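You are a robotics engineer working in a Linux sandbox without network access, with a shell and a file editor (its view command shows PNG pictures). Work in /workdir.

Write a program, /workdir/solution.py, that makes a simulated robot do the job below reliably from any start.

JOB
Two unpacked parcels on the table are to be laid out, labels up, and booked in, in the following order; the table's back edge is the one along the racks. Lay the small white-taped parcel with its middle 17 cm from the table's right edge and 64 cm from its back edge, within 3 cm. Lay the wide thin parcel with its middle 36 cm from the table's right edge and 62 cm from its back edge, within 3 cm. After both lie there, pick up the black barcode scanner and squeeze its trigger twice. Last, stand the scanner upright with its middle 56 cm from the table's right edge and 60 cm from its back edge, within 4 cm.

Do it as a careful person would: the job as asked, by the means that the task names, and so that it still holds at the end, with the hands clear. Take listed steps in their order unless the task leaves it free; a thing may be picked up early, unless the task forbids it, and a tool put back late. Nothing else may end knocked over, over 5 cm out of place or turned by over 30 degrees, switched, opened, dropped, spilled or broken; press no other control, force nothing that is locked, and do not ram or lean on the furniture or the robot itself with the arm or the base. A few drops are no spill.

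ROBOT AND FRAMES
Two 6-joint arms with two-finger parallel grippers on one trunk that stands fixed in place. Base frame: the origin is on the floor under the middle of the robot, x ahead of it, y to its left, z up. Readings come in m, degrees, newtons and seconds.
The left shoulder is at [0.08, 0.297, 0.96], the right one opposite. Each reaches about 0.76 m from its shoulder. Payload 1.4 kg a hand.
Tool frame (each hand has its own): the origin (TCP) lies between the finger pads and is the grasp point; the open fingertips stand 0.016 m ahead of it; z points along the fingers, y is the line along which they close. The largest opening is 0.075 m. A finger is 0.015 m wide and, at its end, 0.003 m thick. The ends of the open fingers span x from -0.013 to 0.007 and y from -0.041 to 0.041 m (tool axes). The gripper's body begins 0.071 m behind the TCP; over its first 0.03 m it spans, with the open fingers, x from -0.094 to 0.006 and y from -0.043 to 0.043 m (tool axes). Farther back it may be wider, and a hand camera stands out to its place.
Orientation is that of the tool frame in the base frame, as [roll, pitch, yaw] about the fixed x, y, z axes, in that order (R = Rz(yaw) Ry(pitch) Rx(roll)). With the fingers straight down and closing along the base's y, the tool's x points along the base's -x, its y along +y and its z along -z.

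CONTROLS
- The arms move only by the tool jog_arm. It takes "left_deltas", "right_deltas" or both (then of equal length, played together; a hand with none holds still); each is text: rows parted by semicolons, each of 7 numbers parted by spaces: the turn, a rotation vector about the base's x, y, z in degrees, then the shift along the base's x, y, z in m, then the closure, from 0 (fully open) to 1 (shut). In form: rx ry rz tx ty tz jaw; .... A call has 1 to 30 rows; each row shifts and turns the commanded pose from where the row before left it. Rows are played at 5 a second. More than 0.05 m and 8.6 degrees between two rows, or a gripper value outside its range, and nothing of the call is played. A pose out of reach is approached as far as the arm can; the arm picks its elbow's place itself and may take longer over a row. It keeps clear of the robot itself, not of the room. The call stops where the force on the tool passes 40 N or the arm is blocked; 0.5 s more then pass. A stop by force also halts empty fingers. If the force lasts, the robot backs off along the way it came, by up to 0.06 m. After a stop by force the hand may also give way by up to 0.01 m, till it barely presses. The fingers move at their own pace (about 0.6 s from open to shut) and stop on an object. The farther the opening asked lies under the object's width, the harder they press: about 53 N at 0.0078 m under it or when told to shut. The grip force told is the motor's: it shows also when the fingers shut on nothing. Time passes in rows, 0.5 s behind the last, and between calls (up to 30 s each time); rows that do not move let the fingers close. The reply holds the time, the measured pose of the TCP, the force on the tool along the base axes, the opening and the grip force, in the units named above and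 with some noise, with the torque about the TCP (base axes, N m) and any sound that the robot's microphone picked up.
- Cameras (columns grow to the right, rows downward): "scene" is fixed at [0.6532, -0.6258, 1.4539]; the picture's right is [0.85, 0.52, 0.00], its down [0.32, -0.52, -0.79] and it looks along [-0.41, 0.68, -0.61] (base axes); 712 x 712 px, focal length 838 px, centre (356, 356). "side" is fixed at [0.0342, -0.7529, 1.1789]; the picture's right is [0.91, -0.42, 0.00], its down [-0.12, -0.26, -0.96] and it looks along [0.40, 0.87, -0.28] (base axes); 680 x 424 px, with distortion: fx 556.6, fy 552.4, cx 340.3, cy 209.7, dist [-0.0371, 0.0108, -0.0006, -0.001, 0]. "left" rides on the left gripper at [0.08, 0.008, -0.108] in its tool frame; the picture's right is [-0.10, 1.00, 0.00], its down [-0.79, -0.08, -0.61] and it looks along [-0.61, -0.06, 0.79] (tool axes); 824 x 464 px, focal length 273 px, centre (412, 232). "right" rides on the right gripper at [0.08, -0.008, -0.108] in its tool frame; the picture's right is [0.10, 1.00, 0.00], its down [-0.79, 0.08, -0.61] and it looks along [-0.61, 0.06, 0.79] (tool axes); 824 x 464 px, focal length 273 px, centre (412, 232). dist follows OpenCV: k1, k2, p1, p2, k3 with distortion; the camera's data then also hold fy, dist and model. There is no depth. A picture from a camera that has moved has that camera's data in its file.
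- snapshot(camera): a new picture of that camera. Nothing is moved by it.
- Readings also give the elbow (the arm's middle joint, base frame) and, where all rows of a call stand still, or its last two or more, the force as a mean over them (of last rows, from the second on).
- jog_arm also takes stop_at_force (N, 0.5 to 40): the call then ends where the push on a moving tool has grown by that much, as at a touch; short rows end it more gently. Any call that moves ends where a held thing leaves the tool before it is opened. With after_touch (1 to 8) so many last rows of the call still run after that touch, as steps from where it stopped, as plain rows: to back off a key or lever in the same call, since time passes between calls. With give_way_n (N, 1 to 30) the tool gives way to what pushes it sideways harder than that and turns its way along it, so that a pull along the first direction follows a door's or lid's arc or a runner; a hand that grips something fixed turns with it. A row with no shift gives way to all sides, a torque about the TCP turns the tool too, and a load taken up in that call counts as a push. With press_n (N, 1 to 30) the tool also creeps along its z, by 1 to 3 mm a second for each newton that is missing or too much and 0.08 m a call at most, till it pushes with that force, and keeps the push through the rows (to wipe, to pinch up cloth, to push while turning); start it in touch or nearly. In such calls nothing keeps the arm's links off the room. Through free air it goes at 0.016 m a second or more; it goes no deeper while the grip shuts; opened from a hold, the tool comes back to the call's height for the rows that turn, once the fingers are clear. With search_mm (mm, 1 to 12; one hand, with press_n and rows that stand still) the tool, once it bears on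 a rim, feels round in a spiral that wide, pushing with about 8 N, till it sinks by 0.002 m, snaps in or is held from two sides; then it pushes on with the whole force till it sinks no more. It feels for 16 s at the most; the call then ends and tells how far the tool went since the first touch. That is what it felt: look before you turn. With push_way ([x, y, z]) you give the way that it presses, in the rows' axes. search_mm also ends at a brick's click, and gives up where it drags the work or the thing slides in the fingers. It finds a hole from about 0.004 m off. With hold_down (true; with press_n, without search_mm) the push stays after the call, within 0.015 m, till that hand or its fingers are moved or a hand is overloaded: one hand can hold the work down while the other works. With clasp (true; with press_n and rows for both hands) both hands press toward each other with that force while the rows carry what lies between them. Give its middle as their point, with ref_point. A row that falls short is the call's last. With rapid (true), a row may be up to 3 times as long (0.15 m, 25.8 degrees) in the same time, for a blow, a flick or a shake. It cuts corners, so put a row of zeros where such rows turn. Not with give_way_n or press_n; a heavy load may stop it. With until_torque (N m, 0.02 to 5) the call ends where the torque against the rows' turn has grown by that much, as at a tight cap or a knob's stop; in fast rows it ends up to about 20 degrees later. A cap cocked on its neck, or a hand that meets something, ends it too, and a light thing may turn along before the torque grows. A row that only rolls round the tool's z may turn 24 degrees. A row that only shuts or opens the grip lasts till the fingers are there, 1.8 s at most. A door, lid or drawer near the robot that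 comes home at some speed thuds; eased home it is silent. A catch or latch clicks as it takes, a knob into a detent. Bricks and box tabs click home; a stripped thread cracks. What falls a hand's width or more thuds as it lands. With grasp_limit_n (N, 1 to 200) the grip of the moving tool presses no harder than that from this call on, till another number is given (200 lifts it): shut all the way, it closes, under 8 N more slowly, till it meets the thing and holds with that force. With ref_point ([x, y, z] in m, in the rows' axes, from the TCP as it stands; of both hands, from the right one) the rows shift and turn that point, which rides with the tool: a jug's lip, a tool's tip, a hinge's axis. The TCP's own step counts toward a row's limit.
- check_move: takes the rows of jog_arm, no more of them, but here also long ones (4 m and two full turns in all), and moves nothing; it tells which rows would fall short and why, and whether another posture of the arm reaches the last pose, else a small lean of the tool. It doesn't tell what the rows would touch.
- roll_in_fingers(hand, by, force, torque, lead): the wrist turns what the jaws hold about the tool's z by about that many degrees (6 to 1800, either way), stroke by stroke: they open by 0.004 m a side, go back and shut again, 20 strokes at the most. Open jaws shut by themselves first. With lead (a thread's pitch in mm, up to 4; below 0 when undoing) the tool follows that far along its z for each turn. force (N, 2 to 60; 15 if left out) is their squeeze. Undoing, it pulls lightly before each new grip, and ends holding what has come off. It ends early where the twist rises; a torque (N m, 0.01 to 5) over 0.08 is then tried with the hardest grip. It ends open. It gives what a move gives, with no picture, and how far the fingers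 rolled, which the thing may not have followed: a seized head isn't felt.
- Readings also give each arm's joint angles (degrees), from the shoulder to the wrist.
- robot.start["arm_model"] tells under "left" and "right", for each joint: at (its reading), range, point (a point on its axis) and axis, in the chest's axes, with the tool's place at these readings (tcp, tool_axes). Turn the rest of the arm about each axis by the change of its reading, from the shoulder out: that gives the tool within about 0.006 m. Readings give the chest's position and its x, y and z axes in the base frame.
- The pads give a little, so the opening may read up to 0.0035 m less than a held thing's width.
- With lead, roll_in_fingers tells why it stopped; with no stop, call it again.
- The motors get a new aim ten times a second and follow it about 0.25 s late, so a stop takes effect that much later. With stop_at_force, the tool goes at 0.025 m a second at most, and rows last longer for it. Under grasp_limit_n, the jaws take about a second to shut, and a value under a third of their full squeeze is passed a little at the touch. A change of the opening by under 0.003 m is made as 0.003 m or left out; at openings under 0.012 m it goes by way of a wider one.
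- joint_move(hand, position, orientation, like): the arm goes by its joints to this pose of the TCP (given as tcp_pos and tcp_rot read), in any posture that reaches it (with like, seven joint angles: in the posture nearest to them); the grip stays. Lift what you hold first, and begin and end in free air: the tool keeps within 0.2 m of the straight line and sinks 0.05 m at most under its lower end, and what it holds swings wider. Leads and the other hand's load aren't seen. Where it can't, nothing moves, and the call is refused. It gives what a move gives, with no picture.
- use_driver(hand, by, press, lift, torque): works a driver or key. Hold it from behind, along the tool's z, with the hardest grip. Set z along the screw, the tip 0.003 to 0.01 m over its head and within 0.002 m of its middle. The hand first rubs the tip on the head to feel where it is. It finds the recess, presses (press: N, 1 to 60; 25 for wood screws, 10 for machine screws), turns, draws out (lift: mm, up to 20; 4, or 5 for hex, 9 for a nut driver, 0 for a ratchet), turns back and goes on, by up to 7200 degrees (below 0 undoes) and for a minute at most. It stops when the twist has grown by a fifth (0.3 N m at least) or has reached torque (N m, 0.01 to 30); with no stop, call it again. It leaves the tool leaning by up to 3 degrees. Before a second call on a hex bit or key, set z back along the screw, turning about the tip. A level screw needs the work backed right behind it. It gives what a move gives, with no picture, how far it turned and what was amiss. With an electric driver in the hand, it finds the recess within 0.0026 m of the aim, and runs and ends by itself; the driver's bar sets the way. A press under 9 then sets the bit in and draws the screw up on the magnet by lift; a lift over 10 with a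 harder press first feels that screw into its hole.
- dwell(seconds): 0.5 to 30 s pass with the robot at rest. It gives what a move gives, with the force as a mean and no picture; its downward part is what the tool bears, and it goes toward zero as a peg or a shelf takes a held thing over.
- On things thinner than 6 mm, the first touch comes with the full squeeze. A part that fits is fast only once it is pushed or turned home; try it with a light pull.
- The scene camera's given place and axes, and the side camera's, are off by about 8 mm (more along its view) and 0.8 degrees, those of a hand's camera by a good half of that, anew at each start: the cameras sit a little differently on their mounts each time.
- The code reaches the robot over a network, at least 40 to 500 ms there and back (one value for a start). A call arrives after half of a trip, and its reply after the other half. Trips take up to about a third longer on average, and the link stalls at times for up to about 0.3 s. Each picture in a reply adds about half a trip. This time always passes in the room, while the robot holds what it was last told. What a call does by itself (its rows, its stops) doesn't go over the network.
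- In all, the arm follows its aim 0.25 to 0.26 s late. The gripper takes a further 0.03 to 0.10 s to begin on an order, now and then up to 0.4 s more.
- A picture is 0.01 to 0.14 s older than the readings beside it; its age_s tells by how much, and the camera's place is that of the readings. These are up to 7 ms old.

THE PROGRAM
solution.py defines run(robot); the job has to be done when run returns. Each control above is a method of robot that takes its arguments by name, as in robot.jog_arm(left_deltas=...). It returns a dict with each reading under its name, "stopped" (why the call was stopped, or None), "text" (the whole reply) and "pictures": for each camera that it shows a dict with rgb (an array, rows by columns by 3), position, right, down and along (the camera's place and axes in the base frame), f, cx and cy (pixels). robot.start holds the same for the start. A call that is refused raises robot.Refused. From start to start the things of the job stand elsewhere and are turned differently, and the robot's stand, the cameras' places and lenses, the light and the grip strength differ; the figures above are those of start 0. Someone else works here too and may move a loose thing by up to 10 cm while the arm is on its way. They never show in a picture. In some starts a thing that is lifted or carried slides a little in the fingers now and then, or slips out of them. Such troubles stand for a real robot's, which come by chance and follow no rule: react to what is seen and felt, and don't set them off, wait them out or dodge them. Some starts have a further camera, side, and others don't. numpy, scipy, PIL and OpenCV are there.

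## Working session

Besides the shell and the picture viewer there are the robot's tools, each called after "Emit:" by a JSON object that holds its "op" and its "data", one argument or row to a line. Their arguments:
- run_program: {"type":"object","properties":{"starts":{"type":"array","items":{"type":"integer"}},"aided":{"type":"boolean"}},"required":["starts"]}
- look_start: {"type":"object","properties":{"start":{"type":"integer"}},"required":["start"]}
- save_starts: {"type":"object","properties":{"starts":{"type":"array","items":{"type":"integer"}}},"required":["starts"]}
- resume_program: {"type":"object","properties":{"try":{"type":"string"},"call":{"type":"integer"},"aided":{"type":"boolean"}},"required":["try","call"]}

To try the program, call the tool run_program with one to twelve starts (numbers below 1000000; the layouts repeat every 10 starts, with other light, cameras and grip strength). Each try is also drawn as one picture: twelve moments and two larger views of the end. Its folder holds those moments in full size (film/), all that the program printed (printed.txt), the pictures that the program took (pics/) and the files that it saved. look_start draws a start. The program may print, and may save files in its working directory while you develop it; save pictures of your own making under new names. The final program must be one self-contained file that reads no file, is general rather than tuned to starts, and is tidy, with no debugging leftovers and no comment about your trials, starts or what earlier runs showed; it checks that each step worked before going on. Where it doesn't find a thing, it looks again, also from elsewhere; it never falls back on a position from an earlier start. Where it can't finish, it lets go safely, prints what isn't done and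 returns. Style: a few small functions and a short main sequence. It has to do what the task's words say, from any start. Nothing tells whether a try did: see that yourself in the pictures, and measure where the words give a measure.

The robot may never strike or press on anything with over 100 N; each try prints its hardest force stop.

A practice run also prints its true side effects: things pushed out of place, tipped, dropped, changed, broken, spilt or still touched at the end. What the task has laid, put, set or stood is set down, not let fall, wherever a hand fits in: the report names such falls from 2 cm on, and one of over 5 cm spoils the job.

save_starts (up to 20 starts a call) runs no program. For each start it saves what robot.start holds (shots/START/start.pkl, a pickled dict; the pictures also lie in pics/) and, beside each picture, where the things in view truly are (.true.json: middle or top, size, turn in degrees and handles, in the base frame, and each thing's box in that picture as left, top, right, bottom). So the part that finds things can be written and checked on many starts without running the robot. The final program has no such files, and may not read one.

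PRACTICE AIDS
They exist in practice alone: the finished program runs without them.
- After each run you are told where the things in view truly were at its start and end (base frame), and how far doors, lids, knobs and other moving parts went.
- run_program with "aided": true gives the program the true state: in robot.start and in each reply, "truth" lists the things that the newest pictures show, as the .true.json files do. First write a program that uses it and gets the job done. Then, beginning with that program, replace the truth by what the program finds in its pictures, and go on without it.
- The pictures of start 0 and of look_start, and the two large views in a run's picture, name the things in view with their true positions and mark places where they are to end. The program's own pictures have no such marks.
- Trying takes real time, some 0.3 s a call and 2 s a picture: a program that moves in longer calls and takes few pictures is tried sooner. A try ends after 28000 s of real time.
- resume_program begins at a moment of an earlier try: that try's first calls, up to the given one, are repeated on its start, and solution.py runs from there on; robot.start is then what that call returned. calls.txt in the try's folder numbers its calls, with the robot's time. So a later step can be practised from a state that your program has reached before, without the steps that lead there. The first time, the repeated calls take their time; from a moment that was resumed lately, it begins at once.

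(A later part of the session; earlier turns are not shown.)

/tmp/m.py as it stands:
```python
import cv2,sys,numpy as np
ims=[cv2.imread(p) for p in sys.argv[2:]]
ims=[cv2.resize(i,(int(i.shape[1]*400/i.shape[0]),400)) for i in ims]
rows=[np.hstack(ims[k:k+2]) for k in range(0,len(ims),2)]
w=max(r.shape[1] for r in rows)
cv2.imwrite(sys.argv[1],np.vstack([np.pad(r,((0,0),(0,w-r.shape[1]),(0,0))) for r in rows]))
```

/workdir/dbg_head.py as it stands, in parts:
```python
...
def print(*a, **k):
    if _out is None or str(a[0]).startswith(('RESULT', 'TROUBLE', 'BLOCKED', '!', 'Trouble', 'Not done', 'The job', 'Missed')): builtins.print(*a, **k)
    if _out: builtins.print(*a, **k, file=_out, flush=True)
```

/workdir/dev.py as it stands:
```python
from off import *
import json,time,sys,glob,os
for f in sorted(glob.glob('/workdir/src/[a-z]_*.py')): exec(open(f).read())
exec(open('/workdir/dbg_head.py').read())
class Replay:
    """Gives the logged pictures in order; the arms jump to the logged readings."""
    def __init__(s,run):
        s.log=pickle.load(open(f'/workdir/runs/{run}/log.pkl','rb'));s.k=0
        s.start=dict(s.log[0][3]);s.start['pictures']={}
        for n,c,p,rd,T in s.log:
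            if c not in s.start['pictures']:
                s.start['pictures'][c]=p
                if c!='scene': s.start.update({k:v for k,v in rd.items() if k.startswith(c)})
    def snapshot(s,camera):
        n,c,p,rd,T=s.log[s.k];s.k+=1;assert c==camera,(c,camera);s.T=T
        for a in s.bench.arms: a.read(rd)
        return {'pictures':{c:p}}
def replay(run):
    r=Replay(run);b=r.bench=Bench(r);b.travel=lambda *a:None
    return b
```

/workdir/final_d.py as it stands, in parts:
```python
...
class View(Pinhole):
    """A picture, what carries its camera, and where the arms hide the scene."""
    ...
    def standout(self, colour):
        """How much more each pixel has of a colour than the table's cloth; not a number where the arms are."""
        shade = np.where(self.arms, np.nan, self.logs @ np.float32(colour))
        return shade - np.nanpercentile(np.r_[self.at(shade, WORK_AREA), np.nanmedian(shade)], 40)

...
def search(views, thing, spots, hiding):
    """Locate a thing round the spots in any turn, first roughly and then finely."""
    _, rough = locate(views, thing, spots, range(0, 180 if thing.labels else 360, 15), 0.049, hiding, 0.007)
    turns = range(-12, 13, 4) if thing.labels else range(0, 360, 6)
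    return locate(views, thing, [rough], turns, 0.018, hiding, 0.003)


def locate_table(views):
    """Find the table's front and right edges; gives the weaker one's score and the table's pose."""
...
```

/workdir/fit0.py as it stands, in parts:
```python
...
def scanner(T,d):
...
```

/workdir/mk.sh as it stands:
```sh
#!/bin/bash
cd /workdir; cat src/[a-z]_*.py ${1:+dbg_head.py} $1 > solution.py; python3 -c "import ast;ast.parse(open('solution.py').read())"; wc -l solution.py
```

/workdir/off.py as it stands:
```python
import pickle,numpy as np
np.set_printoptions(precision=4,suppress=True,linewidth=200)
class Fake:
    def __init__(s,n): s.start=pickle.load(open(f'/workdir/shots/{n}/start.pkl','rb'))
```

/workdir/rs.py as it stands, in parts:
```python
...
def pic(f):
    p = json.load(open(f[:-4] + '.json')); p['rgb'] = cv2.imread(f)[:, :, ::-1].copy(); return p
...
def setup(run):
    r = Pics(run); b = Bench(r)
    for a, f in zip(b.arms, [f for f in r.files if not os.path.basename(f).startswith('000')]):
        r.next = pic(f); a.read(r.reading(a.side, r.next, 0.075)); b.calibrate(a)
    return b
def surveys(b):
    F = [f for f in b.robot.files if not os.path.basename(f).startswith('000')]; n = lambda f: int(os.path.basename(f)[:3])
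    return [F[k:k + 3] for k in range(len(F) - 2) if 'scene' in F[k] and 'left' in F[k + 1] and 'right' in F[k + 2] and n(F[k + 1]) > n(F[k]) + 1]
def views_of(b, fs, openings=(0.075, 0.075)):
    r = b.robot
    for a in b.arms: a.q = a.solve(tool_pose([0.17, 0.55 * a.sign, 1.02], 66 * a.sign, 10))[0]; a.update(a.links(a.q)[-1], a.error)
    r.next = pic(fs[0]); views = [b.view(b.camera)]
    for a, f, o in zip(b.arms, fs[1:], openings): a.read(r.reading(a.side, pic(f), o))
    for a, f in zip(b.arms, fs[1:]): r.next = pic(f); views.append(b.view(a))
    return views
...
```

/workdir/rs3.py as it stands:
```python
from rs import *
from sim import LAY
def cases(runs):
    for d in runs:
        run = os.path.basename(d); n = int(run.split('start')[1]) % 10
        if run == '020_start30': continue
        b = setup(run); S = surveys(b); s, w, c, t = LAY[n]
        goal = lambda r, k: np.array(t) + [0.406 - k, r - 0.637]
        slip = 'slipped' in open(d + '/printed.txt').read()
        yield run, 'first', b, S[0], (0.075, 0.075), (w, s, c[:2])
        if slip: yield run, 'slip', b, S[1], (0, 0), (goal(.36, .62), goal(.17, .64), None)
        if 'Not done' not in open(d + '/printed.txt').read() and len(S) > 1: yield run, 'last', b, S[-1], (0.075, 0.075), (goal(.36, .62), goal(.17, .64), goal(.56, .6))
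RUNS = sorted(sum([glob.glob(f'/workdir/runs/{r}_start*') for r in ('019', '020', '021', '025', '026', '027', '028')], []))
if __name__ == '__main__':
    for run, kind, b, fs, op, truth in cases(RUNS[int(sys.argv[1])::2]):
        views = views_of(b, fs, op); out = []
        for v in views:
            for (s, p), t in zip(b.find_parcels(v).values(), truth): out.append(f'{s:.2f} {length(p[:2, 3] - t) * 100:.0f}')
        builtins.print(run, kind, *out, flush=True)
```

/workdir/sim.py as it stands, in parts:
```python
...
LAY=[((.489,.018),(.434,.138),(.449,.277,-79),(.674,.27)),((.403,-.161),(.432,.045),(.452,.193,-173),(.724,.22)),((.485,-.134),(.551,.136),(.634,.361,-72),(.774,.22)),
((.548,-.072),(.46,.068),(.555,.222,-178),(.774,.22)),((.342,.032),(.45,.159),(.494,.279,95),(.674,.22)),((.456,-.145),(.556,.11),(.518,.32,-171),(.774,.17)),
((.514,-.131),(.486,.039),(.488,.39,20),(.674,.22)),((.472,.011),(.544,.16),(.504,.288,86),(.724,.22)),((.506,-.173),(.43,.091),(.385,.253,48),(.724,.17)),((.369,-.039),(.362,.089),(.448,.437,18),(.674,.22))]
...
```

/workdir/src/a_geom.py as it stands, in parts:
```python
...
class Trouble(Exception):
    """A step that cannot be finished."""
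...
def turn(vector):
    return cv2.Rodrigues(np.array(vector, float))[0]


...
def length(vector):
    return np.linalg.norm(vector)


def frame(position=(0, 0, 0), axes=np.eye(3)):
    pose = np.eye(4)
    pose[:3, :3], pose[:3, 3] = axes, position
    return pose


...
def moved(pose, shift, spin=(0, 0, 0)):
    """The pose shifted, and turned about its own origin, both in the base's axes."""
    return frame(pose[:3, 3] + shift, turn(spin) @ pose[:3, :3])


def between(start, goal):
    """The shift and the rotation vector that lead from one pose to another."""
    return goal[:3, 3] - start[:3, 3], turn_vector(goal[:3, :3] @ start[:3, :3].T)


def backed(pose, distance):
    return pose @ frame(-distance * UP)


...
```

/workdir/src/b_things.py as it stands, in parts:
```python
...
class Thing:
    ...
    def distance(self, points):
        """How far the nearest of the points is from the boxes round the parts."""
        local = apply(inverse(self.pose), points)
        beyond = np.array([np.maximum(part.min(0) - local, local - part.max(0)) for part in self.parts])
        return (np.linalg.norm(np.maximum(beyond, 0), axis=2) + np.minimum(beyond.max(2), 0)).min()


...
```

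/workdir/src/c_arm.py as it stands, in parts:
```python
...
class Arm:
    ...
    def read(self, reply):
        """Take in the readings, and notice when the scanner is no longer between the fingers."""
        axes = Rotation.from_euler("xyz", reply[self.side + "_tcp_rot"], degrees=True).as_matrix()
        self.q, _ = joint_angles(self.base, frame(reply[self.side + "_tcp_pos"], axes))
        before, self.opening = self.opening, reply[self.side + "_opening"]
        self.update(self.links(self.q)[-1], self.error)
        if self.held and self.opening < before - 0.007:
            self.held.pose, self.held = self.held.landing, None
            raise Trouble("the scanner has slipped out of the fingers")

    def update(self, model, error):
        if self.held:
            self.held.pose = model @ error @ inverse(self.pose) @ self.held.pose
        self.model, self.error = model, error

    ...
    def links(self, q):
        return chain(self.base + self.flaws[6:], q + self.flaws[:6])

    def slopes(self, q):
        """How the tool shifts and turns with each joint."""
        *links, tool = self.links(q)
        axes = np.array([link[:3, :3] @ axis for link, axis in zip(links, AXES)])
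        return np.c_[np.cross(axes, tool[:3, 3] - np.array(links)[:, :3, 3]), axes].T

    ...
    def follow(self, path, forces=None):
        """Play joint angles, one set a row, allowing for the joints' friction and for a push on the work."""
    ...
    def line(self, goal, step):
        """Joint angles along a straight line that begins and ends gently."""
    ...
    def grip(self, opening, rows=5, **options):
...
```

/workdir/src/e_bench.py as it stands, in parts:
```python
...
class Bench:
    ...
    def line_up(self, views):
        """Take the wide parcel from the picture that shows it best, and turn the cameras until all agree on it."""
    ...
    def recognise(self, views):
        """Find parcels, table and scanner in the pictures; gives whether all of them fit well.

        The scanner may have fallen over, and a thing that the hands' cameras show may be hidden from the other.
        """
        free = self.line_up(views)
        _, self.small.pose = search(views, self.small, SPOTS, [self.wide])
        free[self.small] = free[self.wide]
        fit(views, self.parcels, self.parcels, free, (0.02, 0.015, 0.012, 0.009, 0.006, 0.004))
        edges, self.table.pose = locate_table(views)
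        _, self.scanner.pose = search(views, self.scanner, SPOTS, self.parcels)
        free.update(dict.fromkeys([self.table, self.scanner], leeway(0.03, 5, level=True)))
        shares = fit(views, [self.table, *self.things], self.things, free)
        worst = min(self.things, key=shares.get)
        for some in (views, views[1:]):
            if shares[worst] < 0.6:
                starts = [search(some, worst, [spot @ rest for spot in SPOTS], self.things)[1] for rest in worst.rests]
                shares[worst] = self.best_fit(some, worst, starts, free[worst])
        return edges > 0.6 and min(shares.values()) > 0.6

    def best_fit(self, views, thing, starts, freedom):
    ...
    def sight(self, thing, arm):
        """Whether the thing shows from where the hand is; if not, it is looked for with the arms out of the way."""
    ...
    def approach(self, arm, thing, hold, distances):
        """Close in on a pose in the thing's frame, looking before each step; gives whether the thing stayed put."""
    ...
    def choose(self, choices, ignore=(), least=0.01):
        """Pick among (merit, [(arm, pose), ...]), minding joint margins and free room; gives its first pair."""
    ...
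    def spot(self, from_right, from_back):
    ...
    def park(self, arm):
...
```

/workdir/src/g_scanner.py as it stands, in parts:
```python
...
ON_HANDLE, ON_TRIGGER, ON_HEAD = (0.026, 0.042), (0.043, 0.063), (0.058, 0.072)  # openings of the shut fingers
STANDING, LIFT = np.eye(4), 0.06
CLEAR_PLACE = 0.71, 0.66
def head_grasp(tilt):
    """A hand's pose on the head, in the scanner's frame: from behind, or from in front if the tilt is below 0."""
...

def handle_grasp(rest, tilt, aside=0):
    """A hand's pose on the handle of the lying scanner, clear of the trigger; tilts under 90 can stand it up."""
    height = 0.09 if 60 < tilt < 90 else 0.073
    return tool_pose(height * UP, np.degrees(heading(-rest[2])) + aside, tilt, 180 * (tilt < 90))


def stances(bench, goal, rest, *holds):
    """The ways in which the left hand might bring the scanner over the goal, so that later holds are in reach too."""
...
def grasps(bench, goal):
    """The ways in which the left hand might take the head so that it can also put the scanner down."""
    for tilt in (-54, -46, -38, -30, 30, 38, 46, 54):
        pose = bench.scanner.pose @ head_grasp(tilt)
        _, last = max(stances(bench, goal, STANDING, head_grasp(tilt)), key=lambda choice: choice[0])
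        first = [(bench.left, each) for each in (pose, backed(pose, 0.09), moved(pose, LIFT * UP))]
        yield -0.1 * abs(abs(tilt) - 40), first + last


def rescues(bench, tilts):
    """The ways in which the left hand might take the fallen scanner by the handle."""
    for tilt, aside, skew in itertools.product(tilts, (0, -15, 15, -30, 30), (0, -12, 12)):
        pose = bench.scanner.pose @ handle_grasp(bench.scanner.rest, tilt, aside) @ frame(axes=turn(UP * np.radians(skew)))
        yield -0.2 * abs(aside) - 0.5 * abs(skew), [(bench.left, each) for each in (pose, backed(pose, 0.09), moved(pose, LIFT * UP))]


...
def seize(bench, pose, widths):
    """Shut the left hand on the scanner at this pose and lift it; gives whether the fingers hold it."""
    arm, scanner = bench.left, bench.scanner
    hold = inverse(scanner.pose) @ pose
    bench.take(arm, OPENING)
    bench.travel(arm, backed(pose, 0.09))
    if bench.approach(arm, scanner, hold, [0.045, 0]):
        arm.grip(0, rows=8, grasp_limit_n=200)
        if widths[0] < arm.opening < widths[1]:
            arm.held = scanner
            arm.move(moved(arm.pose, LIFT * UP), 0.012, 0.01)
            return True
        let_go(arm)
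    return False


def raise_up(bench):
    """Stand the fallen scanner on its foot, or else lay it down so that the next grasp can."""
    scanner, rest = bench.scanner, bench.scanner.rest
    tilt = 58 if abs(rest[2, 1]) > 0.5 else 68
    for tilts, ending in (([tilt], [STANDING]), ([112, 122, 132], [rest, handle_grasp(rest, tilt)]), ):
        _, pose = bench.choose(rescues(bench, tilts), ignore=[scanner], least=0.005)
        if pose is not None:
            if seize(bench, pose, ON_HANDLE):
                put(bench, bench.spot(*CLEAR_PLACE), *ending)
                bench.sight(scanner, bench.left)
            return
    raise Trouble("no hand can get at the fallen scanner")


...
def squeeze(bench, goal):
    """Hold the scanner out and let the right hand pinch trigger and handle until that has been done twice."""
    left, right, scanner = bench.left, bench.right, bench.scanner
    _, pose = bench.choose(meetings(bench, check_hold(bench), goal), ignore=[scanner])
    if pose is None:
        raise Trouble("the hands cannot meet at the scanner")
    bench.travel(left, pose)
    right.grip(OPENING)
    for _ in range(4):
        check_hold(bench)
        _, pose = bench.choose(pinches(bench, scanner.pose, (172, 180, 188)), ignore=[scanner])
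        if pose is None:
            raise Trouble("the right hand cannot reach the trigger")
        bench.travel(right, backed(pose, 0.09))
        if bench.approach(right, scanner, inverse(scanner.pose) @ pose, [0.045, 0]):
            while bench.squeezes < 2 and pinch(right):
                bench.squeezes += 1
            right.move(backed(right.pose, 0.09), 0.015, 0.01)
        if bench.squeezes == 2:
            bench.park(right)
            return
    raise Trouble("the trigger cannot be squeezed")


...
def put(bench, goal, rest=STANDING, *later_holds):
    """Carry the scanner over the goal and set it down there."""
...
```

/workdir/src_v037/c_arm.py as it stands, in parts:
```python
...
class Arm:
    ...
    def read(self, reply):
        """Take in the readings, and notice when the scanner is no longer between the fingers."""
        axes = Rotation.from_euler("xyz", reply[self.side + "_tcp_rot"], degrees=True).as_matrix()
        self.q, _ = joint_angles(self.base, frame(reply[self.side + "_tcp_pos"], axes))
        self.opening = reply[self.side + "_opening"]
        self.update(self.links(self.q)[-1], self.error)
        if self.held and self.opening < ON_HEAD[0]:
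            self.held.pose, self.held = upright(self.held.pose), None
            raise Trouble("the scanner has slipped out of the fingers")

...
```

```bash
cd /workdir; ls runs/057_start72/pics; python3 /tmp/m.py view/g72b.png runs/057_start72/pics/*left.png runs/057_start72/pics/*scene.png; grep "^   look" runs/056_start72/full.txt | sed -n 14,24p | cut -c1-250
```

```text
141_scene.json
141_scene.png
142_left.json
142_left.png
   look ['wide ', 'small'] ['[ 1.7  1.8 -0.7  3.1 -2.  -0.2][10  3 -1] e1/0.4'] wide [2 3] -0.0 | small [1 2] 0.1 | scanner [3 2] 0.3 | table [2 3] -0.1
   look ['wide ', 'small', 'scann'] ['[ 1.4  1.3 -0.5  3.3 -2.2 -0.4][11  3 -2] e5/0.6'] wide [2 3] 0.0 | small [1 2] 0.1 | scanner [3 2] 0.6 | table [2 3] -0.1
   look ['wide ', 'small', 'scann'] ['[ 1.3  0.9 -0.5  3.3 -2.2 -0.7][12  3 -2] e4/0.5'] wide [2 3] 0.0 | small [1 2] 0.1 | scanner [2 2] -0.8 | table [2 3] -0.1
   look ['wide ', 'small', 'scann'] ['[ 0.9  0.4 -0.1  3.5 -2.3 -1. ][14  5 -3] e2/0.7'] wide [3 3] -0.2 | small [1 2] 0.1 | scanner [4 2] 1.8 | table [2 3] -0.2
   look ['wide ', 'small', 'scann'] ['[ 0.9  0.3 -0.   3.7 -2.3 -1.2][15  5 -3] e1/0.5'] wide [3 3] 0.0 | small [1 2] 0.1 | scanner [4 2] 1.7 | table [2 3] -0.2
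   look ['wide ', 'small', 'scann'] ['[ 0.8  0.5 -0.   3.7 -2.4 -1.2][15  5 -3] e2/0.5'] wide [3 3] -0.0 | small [1 2] 0.1 | scanner [4 4] 2.2 | table [2 3] -0.2
   look ['wide ', 'small', 'scann'] ['[ 0.7  0.2  0.1  3.7 -2.4 -1.3][16  5 -3] e5/0.7'] wide [3 3] 0.0 | small [1 2] 0.1 | scanner [ 1 -1] 0.0 | table [2 3] -0.2
   look ['wide ', 'small', 'scann'] ['[ 0.7  0.   0.3  3.7 -2.5 -1.4][16  4 -3] e4/0.9'] wide [3 3] 0.0 | small [1 2] 0.1 | scanner [ 1 -2] -0.0 | table [2 3] -0.2
   look ['wide ', 'small', 'scann'] ['[ 0.8 -0.1  0.2  3.7 -2.7 -1.4][17  3 -3] e2/0.5'] wide [3 3] -0.0 | small [1 2] 0.1 | scanner [2 1] 0.5 | table [2 3] -0.2
   look ['wide ', 'small', 'scann'] ['[ 0.8 -0.3  0.5  3.8 -2.6 -1.2][17  4 -4] e1/0.5'] wide [1 3] -0.0 | small [0 2] 0.2 | scanner [1 3] 0.6 | table [1 4] -0.1
   look ['wide ', 'small', 'scann'] ['[ 0.8 -0.4  0.6  3.8 -2.5 -1.1][17  4 -4] e1/0.3'] wide [1 3] 0.0 | small [0 2] 0.2 | scanner [1 2] 0.8 | table [1 4] -0.1
```

View /workdir/view/g72b.png

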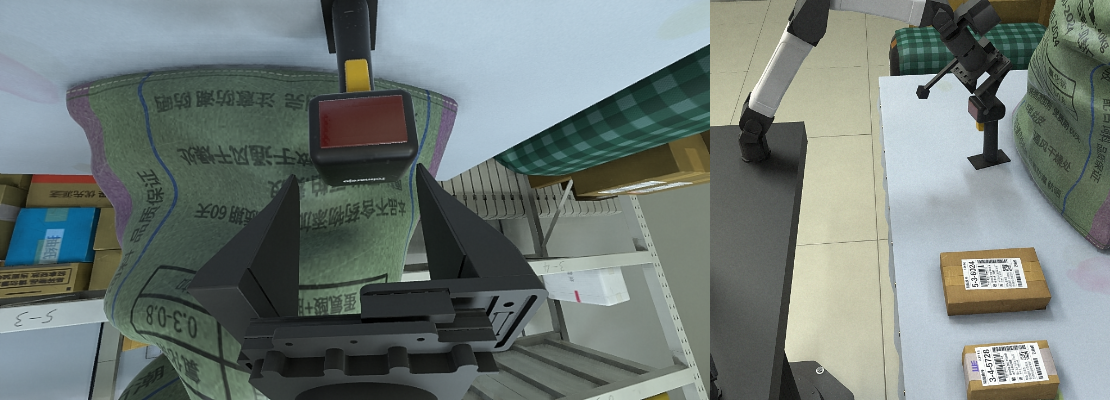

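```bash
cd /workdir; python3 - <<'E'
import cv2
a=cv2.imread('runs/057_start72/pics/141_scene.png'); b=cv2.imread('runs/057_start72/pics/142_left.png')
print(a.shape,b.shape)
c=cv2.resize(a[0:320,340:620],None,fx=2.6,fy=2.6,interpolation=cv2.INTER_CUBIC)
d=cv2.resize(b[40:360,260:560],None,fx=2.6,fy=2.6,interpolation=cv2.INTER_CUBIC)
import numpy as np
g=lambda im:np.uint8(255*(im/255.)**0.6)
cv2.imwrite('view/g72c.png',np.hstack([g(c),g(d)]))
E
```

```text
(712, 712, 3) (464, 824, 3)
```

View /workdir/view/g72c.png

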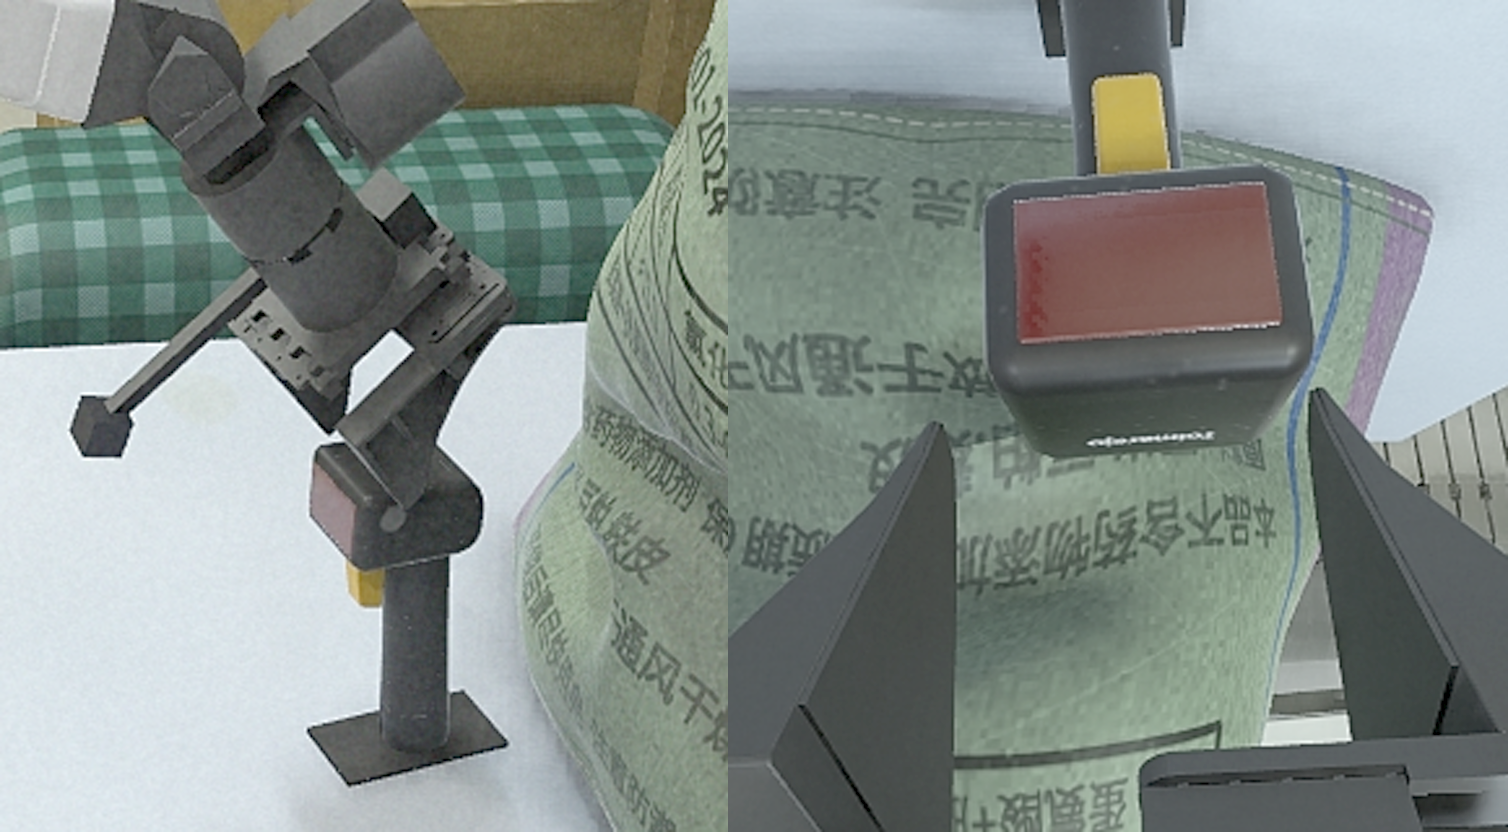

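```bash
cd /workdir; ./mk.sh; cat rs8.py; cat t_tab.py; cat rs6.py; python3 rs8.py 056_start74 0
```

```text
1158 solution.py
import sys
exec(open('/workdir/rs.py').read().split("if __name__")[0])
import builtins
run=sys.argv[1]; b=setup(run); fs=surveys(b)
known={x:x.pose for x in (b.camera,*b.arms)}
for k in map(int,sys.argv[2:]):
    views=views_of(b,fs[k]); 
    for v in views: builtins.print('  wide',round(search([v],b.wide,SPOTS,())[0],2),search([v],b.wide,SPOTS,())[1][:2,3].round(3))
    free=b.line_up(views)
    _,b.small.pose=search(views,b.small,SPOTS,[b.wide]); free[b.small]=free[b.wide]
    fit(views,b.parcels,b.parcels,free,(0.02,0.015,0.012,0.009,0.006,0.004))
    e,b.table.pose=locate_table(views); sc=b.scanner
    s,sc.pose=search(views,sc,SPOTS,b.parcels)
    free.update(dict.fromkeys([b.table,sc],leeway(0.03,5,level=True)))
    sh=fit(views,[b.table,*b.things],b.things,free); builtins.print(run,k,'edges',round(e,2),'upright',round(s,2),np.round(list(sh.values()),2),[t.place[:2].round(3) for t in (b.table,*b.things)])
    overlay(b,views,f'view/rs{k}.png')
import sys
exec(open('/workdir/rs.py').read().split("if __name__")[0])
import builtins
run=sys.argv[1]; b=setup(run); fs=surveys(b)
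known={x:x.pose for x in (b.camera,*b.arms)}
for k in map(int,sys.argv[2:]):
    views=views_of(b,fs[k]); free=b.line_up(views)
    _,b.small.pose=search(views,b.small,SPOTS,[b.wide]); free[b.small]=free[b.wide]
    fit(views,b.parcels,b.parcels,free,(0.02,0.015,0.012,0.009,0.006,0.004))
    ahead,left,_=np.eye(3); offsets=np.arange(0.15,0.5,0.004); span=np.linspace(-0.3,0.6,50)
    lines=offsets[:,None,None]*ahead+span[:,None]*left+TABLE_HEIGHT*UP
    F=np.array([v.cloth_edge(lines,ahead) for v in views]); S=F.sum(0)
    for j in np.argsort(-S)[:14]: builtins.print(round(offsets[j],3),F[:,j].round(2),round(S[j],2))
    for x in (0.674,0.811):
        b.table.pose=frame([x,0.22,0.75]); builtins.print(x,fit(views,[b.table],b.parcels,{b.table:leeway(0.03,5,level=True)}),b.table.place)
from rs5 import *
b = setup(sys.argv[1])
for k, fs in enumerate(surveys(b)):
    views = views_of(b, fs, (0.075, 0.075) if k == 0 else (0, 0)); known = {x: x.pose for x in (b.camera, *b.arms)}
    e, s, ss, sh = rec(b, views); builtins.print(k, np.round([e, s, ss, *sh], 2), [t.place[:2].round(3) for t in (b.table, *b.things)], flush=True)
    overlay(b, views, f'view/rs{k}.png')
    if k == 0: [a.learn() for a in b.arms]
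    else:
        for x, p in known.items(): x.pose = p
  wide 0.6 [0.461 0.159]
  wide 0.65 [0.444 0.163]
  wide 0.52 [0.427 0.122]
056_start74 0 edges 0.55 upright 0.66 [0.37 0.93 0.93 0.9 ] [array([0.811, 0.221]), array([0.454, 0.162]), array([0.344, 0.035]), array([0.499, 0.281])]
```

View /workdir/view/rs0.png

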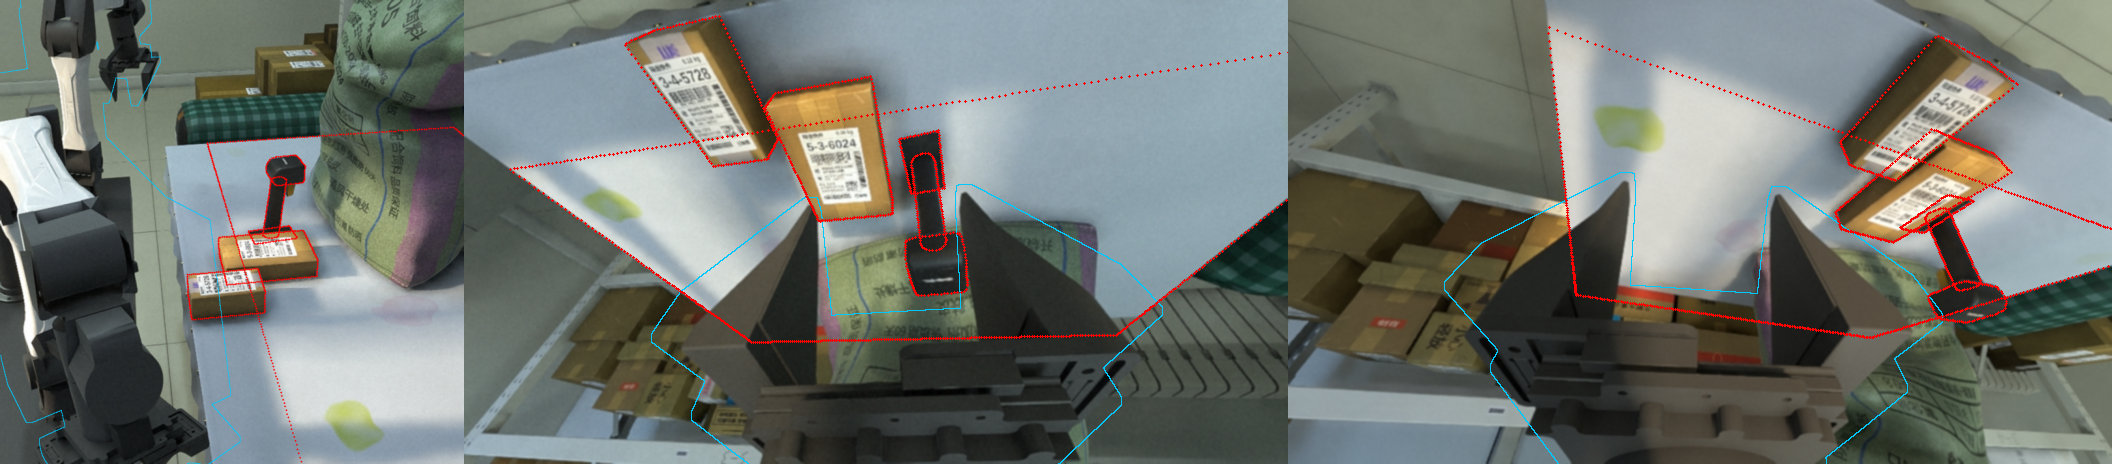

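```bash
cd /workdir; cat rs.py rs5.py; ls runs | sed 's/.*_start//' | sort -n | uniq | wc -l; du -sh runs; ls shots | wc -l
```

```text
from dev import *
def pic(f):
    p = json.load(open(f[:-4] + '.json')); p['rgb'] = cv2.imread(f)[:, :, ::-1].copy(); return p
class Pics:
    """A robot made of a run's pictures; the arms jump to where the hand pictures were taken."""
    def __init__(s, run):
        s.files = sorted(glob.glob(f'/workdir/runs/{run}/pics/*.png')); s.T = {}
        s.start = Fake(0).start; b = Bench(s); s.mounts = {a.side: a.mount for a in b.arms}
        s.start = dict(s.start); s.start['pictures'] = {c: pic(f'/workdir/runs/{run}/pics/000_{c}.png') for c in ('scene', 'left', 'right')}
        for c in ('left', 'right'): s.start.update(s.reading(c, s.start['pictures'][c], 0.075))
    def reading(s, side, p, opening):
        P = camera_pose(p) @ inverse(s.mounts[side])
        return {side + '_tcp_pos': P[:3, 3], side + '_tcp_rot': Rotation.from_matrix(P[:3, :3]).as_euler('xyz', degrees=True), side + '_opening': opening}
    def snapshot(s, camera): return {'pictures': {camera: s.next}}
def setup(run):
    r = Pics(run); b = Bench(r)
    for a, f in zip(b.arms, [f for f in r.files if not os.path.basename(f).startswith('000')]):
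        r.next = pic(f); a.read(r.reading(a.side, r.next, 0.075)); b.calibrate(a)
    return b
def surveys(b):
    F = [f for f in b.robot.files if not os.path.basename(f).startswith('000')]; n = lambda f: int(os.path.basename(f)[:3])
    return [F[k:k + 3] for k in range(len(F) - 2) if 'scene' in F[k] and 'left' in F[k + 1] and 'right' in F[k + 2] and n(F[k + 1]) > n(F[k]) + 1]
def views_of(b, fs, openings=(0.075, 0.075)):
    r = b.robot
    for a in b.arms: a.q = a.solve(tool_pose([0.17, 0.55 * a.sign, 1.02], 66 * a.sign, 10))[0]; a.update(a.links(a.q)[-1], a.error)
    r.next = pic(fs[0]); views = [b.view(b.camera)]
    for a, f, o in zip(b.arms, fs[1:], openings): a.read(r.reading(a.side, pic(f), o))
    for a, f in zip(b.arms, fs[1:]): r.next = pic(f); views.append(b.view(a))
    return views
def verbose(b, views):
    free = b.line_up(views); edges, b.table.pose = locate_table(views)
    score, b.scanner.pose = search(views, b.scanner, SPOTS, b.parcels); p0 = b.scanner.place, np.degrees(heading(b.scanner.pose[:3, 0]))
    free.update(dict.fromkeys([b.table, b.scanner], leeway(0.03, 5, level=True)))
    shares = fit(views, [b.table, *b.things], b.things, free)
    builtins.print(f'edges {edges:.2f} score {score:.2f}', np.round(list(shares.values()), 2), [t.place[:2].round(3) for t in (b.table, *b.things)], p0[0][:2].round(3), round(p0[1]), round(np.degrees(heading(b.scanner.pose[:3, 0]))))
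if __name__ == '__main__':
    b = setup(sys.argv[1])
    for k, fs in enumerate(surveys(b)):
        known = {x: x.pose for x in (b.camera, *b.arms)}
        views = views_of(b, fs, (0.075, 0.075) if k == 0 else (0, 0)); known = {x: x.pose for x in (b.camera, *b.arms)}
        verbose(b, views); overlay(b, views, f'view/rs{k}.png')
        if k == 0: [a.learn() for a in b.arms]
        else:
            for x, p in known.items(): x.pose = p
from rs3 import *
def rec(b, views):
    free = b.line_up(views)
    ss, b.small.pose = search(views, b.small, SPOTS, [b.wide])
    free[b.small] = free[b.wide]
    fit(views, b.parcels, b.parcels, free, (0.02, 0.015, 0.012, 0.009, 0.006, 0.004))
    edges, b.table.pose = locate_table(views)
    score, b.scanner.pose = search(views, b.scanner, SPOTS, b.parcels)
    free.update(dict.fromkeys([b.table, b.scanner], leeway(0.03, 5, level=True)))
    shares = fit(views, [b.table, *b.things], b.things, free)
    return edges, score, ss, list(shares.values())
if __name__ == '__main__':
    runs = RUNS[int(sys.argv[1])::2] if len(sys.argv[1]) == 1 else [f'/workdir/runs/{r}' for r in sys.argv[1:]]
    for run, kind, b, fs, op, truth in cases(runs):
        if kind == 'first' and len(sys.argv[1]) > 1: continue
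        views = views_of(b, fs, op); n = int(run.split('start')[1]) % 10
        known = {x: x.pose for x in (b.camera, *b.arms, b.table, b.scanner, *b.parcels)}
        t0 = time.time()
        edges, score, ss, shares = rec(b, views)
        ok = edges > 0.6 and score > FOUND and min(shares) > 0.6
        T = np.array(LAY[n][3]); off = b.table.pose[:2, 3] - T
        errs = [length(t.place[:2] - off - tr) * 1000 if tr is not None else -1 for t, tr in zip(b.things, truth)]
        builtins.print(run, kind, 'd', int(ok), *(f'{v:.2f}' for v in (edges, score, ss, *shares)), *(f'{v:.0f}' for v in (*off * 1000, *errs)), f'{time.time() - t0:.1f}', flush=True)
        for x, p in known.items(): x.pose = p
147
12G	runs
40
```

```bash
cd /workdir; cat rs3.py; cat dev.py; df -h /workdir /tmp; free -g
```

```text
from rs import *
from sim import LAY
def cases(runs):
    for d in runs:
        run = os.path.basename(d); n = int(run.split('start')[1]) % 10
        if run == '020_start30': continue
        b = setup(run); S = surveys(b); s, w, c, t = LAY[n]
        goal = lambda r, k: np.array(t) + [0.406 - k, r - 0.637]
        slip = 'slipped' in open(d + '/printed.txt').read()
        yield run, 'first', b, S[0], (0.075, 0.075), (w, s, c[:2])
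        if slip: yield run, 'slip', b, S[1], (0, 0), (goal(.36, .62), goal(.17, .64), None)
        if 'Not done' not in open(d + '/printed.txt').read() and len(S) > 1: yield run, 'last', b, S[-1], (0.075, 0.075), (goal(.36, .62), goal(.17, .64), goal(.56, .6))
RUNS = sorted(sum([glob.glob(f'/workdir/runs/{r}_start*') for r in ('019', '020', '021', '025', '026', '027', '028')], []))
if __name__ == '__main__':
    for run, kind, b, fs, op, truth in cases(RUNS[int(sys.argv[1])::2]):
        views = views_of(b, fs, op); out = []
        for v in views:
            for (s, p), t in zip(b.find_parcels(v).values(), truth): out.append(f'{s:.2f} {length(p[:2, 3] - t) * 100:.0f}')
        builtins.print(run, kind, *out, flush=True)
from off import *
import json,time,sys,glob,os
for f in sorted(glob.glob('/workdir/src/[a-z]_*.py')): exec(open(f).read())
exec(open('/workdir/dbg_head.py').read())
class Replay:
    """Gives the logged pictures in order; the arms jump to the logged readings."""
    def __init__(s,run):
        s.log=pickle.load(open(f'/workdir/runs/{run}/log.pkl','rb'));s.k=0
        s.start=dict(s.log[0][3]);s.start['pictures']={}
        for n,c,p,rd,T in s.log:
            if c not in s.start['pictures']:
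                s.start['pictures'][c]=p
                if c!='scene': s.start.update({k:v for k,v in rd.items() if k.startswith(c)})
    def snapshot(s,camera):
        n,c,p,rd,T=s.log[s.k];s.k+=1;assert c==camera,(c,camera);s.T=T
        for a in s.bench.arms: a.read(rd)
        return {'pictures':{c:p}}
def replay(run):
    r=Replay(run);b=r.bench=Bench(r);b.travel=lambda *a:None
    return b
Filesystem      Size  Used Avail Use% Mounted on
/dev/vda        252G   14G   68G  17% /
/dev/vda        252G   14G   68G  17% /
               total        used        free      shared  buff/cache   available
Mem:               3           0           3           0           0           3
Swap:              0           0           0
```

```bash
cd /workdir; mkdir -p cache; cat > mkc.py <<'E'
from rs import *
from sim import LAY
best = {}
for d in sorted(glob.glob('/workdir/runs/*_start*')):
    r, n = os.path.basename(d).split('_start')
    if int(r) >= 19 and len(glob.glob(d + '/pics/*.png')) > 14 and os.path.exists(d + '/pics/000_scene.png'): best.setdefault(int(n), os.path.basename(d))
for n, run in sorted(best.items())[int(sys.argv[1])::2]:
    try:
        b = setup(run); S = surveys(b)
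        for k in ([0, len(S) - 1] if len(S) > 1 else [0]):
            out = f'cache/{run}_{k}.pkl'
            views = views_of(b, S[k]); known = {x: x.pose for x in (b.camera, *b.arms)}
            free = b.line_up(views)
            _, b.small.pose = search(views, b.small, SPOTS, [b.wide]); free[b.small] = free[b.wide]
            sh = fit(views, b.parcels, b.parcels, free, (0.02, 0.015, 0.012, 0.009, 0.006, 0.004))
            pickle.dump(dict(files=S[k], poses=[v.carrier.pose for v in views], mounts=[v.carrier.mount for v in views], masks=[np.packbits(v.arms) for v in views], parcels=[p.pose for p in b.parcels], table=LAY[n % 10][3], shares=list(sh.values())), open(out, 'wb'))
            builtins.print(out, np.round(list(sh.values()), 2), flush=True)
            for x, p in known.items(): x.pose = p
    except Exception as e: builtins.print(run, 'ERR', repr(e), flush=True)
E
sed -i 's/^from rs import \*/from rs import *\nimport builtins/' mkc.py
(OMP_NUM_THREADS=1 python3 mkc.py 0 > c0.txt 2>&1 &) ; (OMP_NUM_THREADS=1 python3 mkc.py 1 > c1.txt 2>&1 &); sleep 120; cat c0.txt c1.txt | tail -20
```

```text
cache/019_start14_0.pkl [0.88 0.91]
cache/019_start14_1.pkl [0.96 0.88]
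cache/019_start21_0.pkl [0.93 0.86]
cache/019_start21_1.pkl [0.96 0.89]
cache/019_start23_0.pkl [0.93 0.91]
cache/019_start23_1.pkl [0.96 0.88]
cache/019_start25_0.pkl [0.96 0.9 ]
cache/019_start25_1.pkl [0.96 0.85]
cache/019_start27_0.pkl [0.94 0.9 ]
cache/019_start27_2.pkl [0.96 0.85]
cache/019_start20_0.pkl [0.88 0.87]
cache/019_start20_1.pkl [0.97 0.88]
cache/019_start22_0.pkl [0.96 0.86]
cache/019_start22_1.pkl [0.96 0.88]
cache/019_start24_0.pkl [0.91 0.92]
cache/019_start24_1.pkl [0.96 0.87]
cache/019_start26_0.pkl [0.97 0.88]
cache/019_start26_1.pkl [0.96 0.87]
cache/019_start28_0.pkl [0.9  0.87]
cache/019_start28_1.pkl [0.96 0.87]
```

```bash
cd /workdir; cp -r src src_v056; python3 - <<'E'
import re
def sub(f, a, b):
    s = open(f).read(); assert s.count(a) == 1, (f, a, s.count(a)); open(f, 'w').write(s.replace(a, b))
f = 'src/c_arm.py'
sub(f, '''        before, self.opening = self.opening, reply[self.side + "_opening"]
        self.update(self.links(self.q)[-1], self.error)
        if self.held and self.opening < before - 0.007:
''', '''        self.opening = reply[self.side + "_opening"]
        self.update(self.links(self.q)[-1], self.error)
        if self.held and self.opening < 0.02:
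''')
sub(f, '''        for _ in range(4):
            self.follow(self.line(goal, step))
            shift, spin = between(self.pose, goal)
            if max(length(shift), 0.1 * length(spin)) < within:
                return
            if length(shift) > 0.025:
                raise Trouble(f"the {self.side} hand is held up on its way")
''', '''        lag = np.zeros(6)
        for _ in range(4):
            path = self.line(goal, step)
            lag = lag + path[-1] - self.q if self.follow(path) else np.zeros(6)
            shift, spin = between(self.pose, goal)
            if max(length(shift), 0.1 * length(spin)) < within:
                return
            if max(length(shift), length(self.slopes(self.q)[:3] @ lag)) > 0.025:
                self.spring = lag
                raise Trouble(f"the {self.side} hand is held up on its way")
''')
f = 'src/g_scanner.py'
sub(f, '''def handle_grasp(rest, tilt, aside=0):''', '''def handle_grasp(rest, tilt, aside=0, skew=0):''')
sub(f, '''aside, tilt, 180 * (tilt < 90))
''', '''aside, tilt, 180 * (tilt < 90) + skew)


def picking(bench, hold):
    """The left hand's poses at, before and after a grasp of the scanner."""
    pose = bench.scanner.pose @ hold
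    return [(bench.left, each) for each in (pose, backed(pose, 0.09), moved(pose, LIFT * UP))]
''')
sub(f, '''        pose = bench.scanner.pose @ head_grasp(tilt)
        _, last = max(stances(bench, goal, STANDING, head_grasp(tilt)), key=lambda choice: choice[0])
        first = [(bench.left, each) for each in (pose, backed(pose, 0.09), moved(pose, LIFT * UP))]
        yield -0.1 * abs(abs(tilt) - 40), first + last
''', '''        _, putting = max(stances(bench, goal, STANDING, head_grasp(tilt)), key=lambda choice: choice[0])
        yield -0.1 * abs(abs(tilt) - 40), picking(bench, head_grasp(tilt)) + putting
''')
sub(f, '''        pose = bench.scanner.pose @ handle_grasp(bench.scanner.rest, tilt, aside) @ frame(axes=turn(UP * np.radians(skew)))
        yield -0.2 * abs(aside) - 0.5 * abs(skew), [(bench.left, each) for each in (pose, backed(pose, 0.09), moved(pose, LIFT * UP))]
''', '''        yield -0.2 * abs(aside) - 0.5 * abs(skew), picking(bench, handle_grasp(bench.scanner.rest, tilt, aside, skew))
''')
sub(f, '''    if bench.approach(arm, scanner, hold, [0.045, 0]):
        arm.grip(0''', '''    if bench.approach(arm, scanner, hold, [0.072, 0.06, 0.04, 0]):
        arm.grip(0''')
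sub(f, '''    for tilts, ending in (([tilt], [STANDING]), ([112, 122, 132], [rest, handle_grasp(rest, tilt)]), ):
        _, pose = bench.choose(rescues(bench, tilts), ignore=[scanner], least=0.005)
        if pose is not None:
            if seize(bench, pose, ON_HANDLE):
                put(bench, bench.spot(*CLEAR_PLACE), *ending)
                bench.sight(scanner, bench.left)
            return
    raise Trouble("no hand can get at the fallen scanner")
''', '''    ending = [STANDING]
    _, pose = bench.choose(rescues(bench, [tilt]), ignore=[scanner], least=0.005)
    if pose is None:
        ending = [rest, handle_grasp(rest, tilt)]
        _, pose = bench.choose(rescues(bench, [112, 122, 132]), ignore=[scanner], least=0.005)
    if pose is None:
        raise Trouble("no hand can get at the fallen scanner")
    if seize(bench, pose, ON_HANDLE):
        put(bench, bench.spot(*CLEAR_PLACE), *ending)
        bench.park(bench.left)
        bench.sight(scanner, bench.left)
''')
f = 'src/e_bench.py'
sub(f, '''        return edges > 0.6 and min(shares.values()) > 0.6
''', '''        apart = min(parcel.distance([self.scanner.place]) for parcel in self.parcels) > 0.01
        return apart and edges > 0.6 and min(shares.values()) > 0.6
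''')
E
sleep 420; cat c0.txt c1.txt | wc -l; grep ERR c0.txt c1.txt
```

```text
154
```

```bash
cd /workdir; cat > tc.py <<'E'
from rs import *
import builtins
class Carrier:
    def __init__(s, pose, mount): s.pose, s.mount, s.held = pose, mount, None
def load(f):
    d = pickle.load(open(f, 'rb')); views = []
    for file, pose, mount, mask in zip(d['files'], d['poses'], d['mounts'], d['masks']):
        v = View.__new__(View); p = pic(file); v.carrier, v.focal = Carrier(pose, mount), p['f']
        v.centre = np.array([p['cx'], p['cy']]) - 0.5
        v.logs = np.log(cv2.GaussianBlur(np.float32(p['rgb']), (0, 0), 0.8) + 10); v.size = np.array(v.logs.shape[1::-1])
        v.arms = np.unpackbits(mask)[:v.size.prod()].reshape(v.size[::-1]) > 0
        v.shade = {c: v.standout(c) for c in COLOURS}; views.append(v)
    return d, views
E
sleep 400; cat c0.txt c1.txt | wc -l; pgrep -f mkc.py; tail -n 2 c0.txt c1.txt
```

```text
266
==> c0.txt <==
cache/035_start61245_0.pkl [0.96 0.84]
cache/035_start61245_29.pkl [0.89 0.86]

==> c1.txt <==
cache/035_start61242_0.pkl [0.98 0.85]
cache/035_start61242_1.pkl [0.96 0.85]
```

```bash
cd /workdir; awk '{gsub(/[\[\]]/,""); if ($2<0.7||$3<0.7) print}' c0.txt c1.txt; cat > tc1.py <<'E'
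from tc import *
out = []
for f in sorted(glob.glob('cache/*.pkl'))[int(sys.argv[1])::2]:
    d, views = load(f)
    if min(d['shares']) < 0.7: continue
    e, P = locate_table(views); err = (P[:2, 3] - d['table']) * 1000
    # profiles across the true front and right edges
    ahead, left, _ = P[:3, :3].T if abs(err).max() < 30 else np.eye(3)
    builtins.print(f, round(e, 2), err.round(), flush=True)
E
(OMP_NUM_THREADS=1 python3 tc1.py 0 > c2.txt &) ; OMP_NUM_THREADS=1 python3 tc1.py 1 > c3.txt; sleep 5; cat c2.txt c3.txt | sort -k2 -n | head -20;  cat c2.txt c3.txt | tr -d '[]' | awk '$3>20||$3<-20||$4>20||$4<-20'
```

```text
cache/020_start30_20.pkl 0.84 0.26
cache/056_start74_2.pkl 0.55 [152.  -5.]
cache/056_start74_0.pkl 0.63 [144.   4.]
cache/027_start213_0.pkl 0.71 [-13.  23.]
cache/027_start219_0.pkl 0.83 [-0. 12.]
cache/025_start69_0.pkl 0.85 [ 4. 12.]
cache/021_start43_0.pkl 0.89 [-0.  8.]
cache/020_start39_0.pkl 0.91 [-0. 20.]
cache/028_start3330_0.pkl 0.91 [-0. -2.]
cache/020_start33_0.pkl 0.92 [-8.  8.]
cache/056_start79_0.pkl 0.92 [-12.  15.]
cache/028_start3329_0.pkl 0.93 [8. 8.]
cache/030_start5010_0.pkl 0.93 [ 4. 10.]
cache/029_start400_0.pkl 0.95 [-0.  2.]
cache/026_start109_0.pkl 0.96 [ 4. 16.]
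cache/026_start111_0.pkl 0.97 [2. 8.]
cache/035_start61233_0.pkl 0.97 [-4.  8.]
cache/020_start30_0.pkl 0.98 [-0. -2.]
cache/021_start40_0.pkl 0.98 [ 4. 10.]
cache/025_start41_0.pkl 0.98 [2. 0.]
cache/025_start63_0.pkl 0.99 [-4.  4.]
cache/021_start55_0.pkl 1.11 -4. 22.
cache/027_start213_0.pkl 0.71 -13.  23.
cache/056_start74_0.pkl 0.63 144.   4.
cache/056_start74_2.pkl 0.55 152.  -5.
```

```bash
cd /workdir; cat > tc2.py <<'E'
from tc import *
rows = []
for f in sys.argv[1:]:
    d, views = load(f)
    xs, ys = np.arange(0.15, 0.9, 0.003), np.arange(0.7, -0.55, -0.003)
    G = np.stack(np.broadcast_arrays(xs[::-1, None], ys[None, :], 0.75), -1)
    for v in views:
        rgb = np.nan_to_num(np.dstack([v.at(np.exp(v.logs[..., k]) - 10, G) for k in (2, 1, 0)]))
        ch = [np.nan_to_num(v.at(v.shade[c], G) * 80 + 160) for c in (CLOTH, BLUISH)]
        rows.append(np.hstack([rgb] + [np.dstack([c] * 3) for c in ch]))
cv2.imwrite('view/tab.png', np.uint8(np.clip(np.vstack(rows), 0, 255)))
E
python3 tc2.py cache/056_start74_0.pkl cache/027_start213_0.pkl
```

```text
(no output)
```

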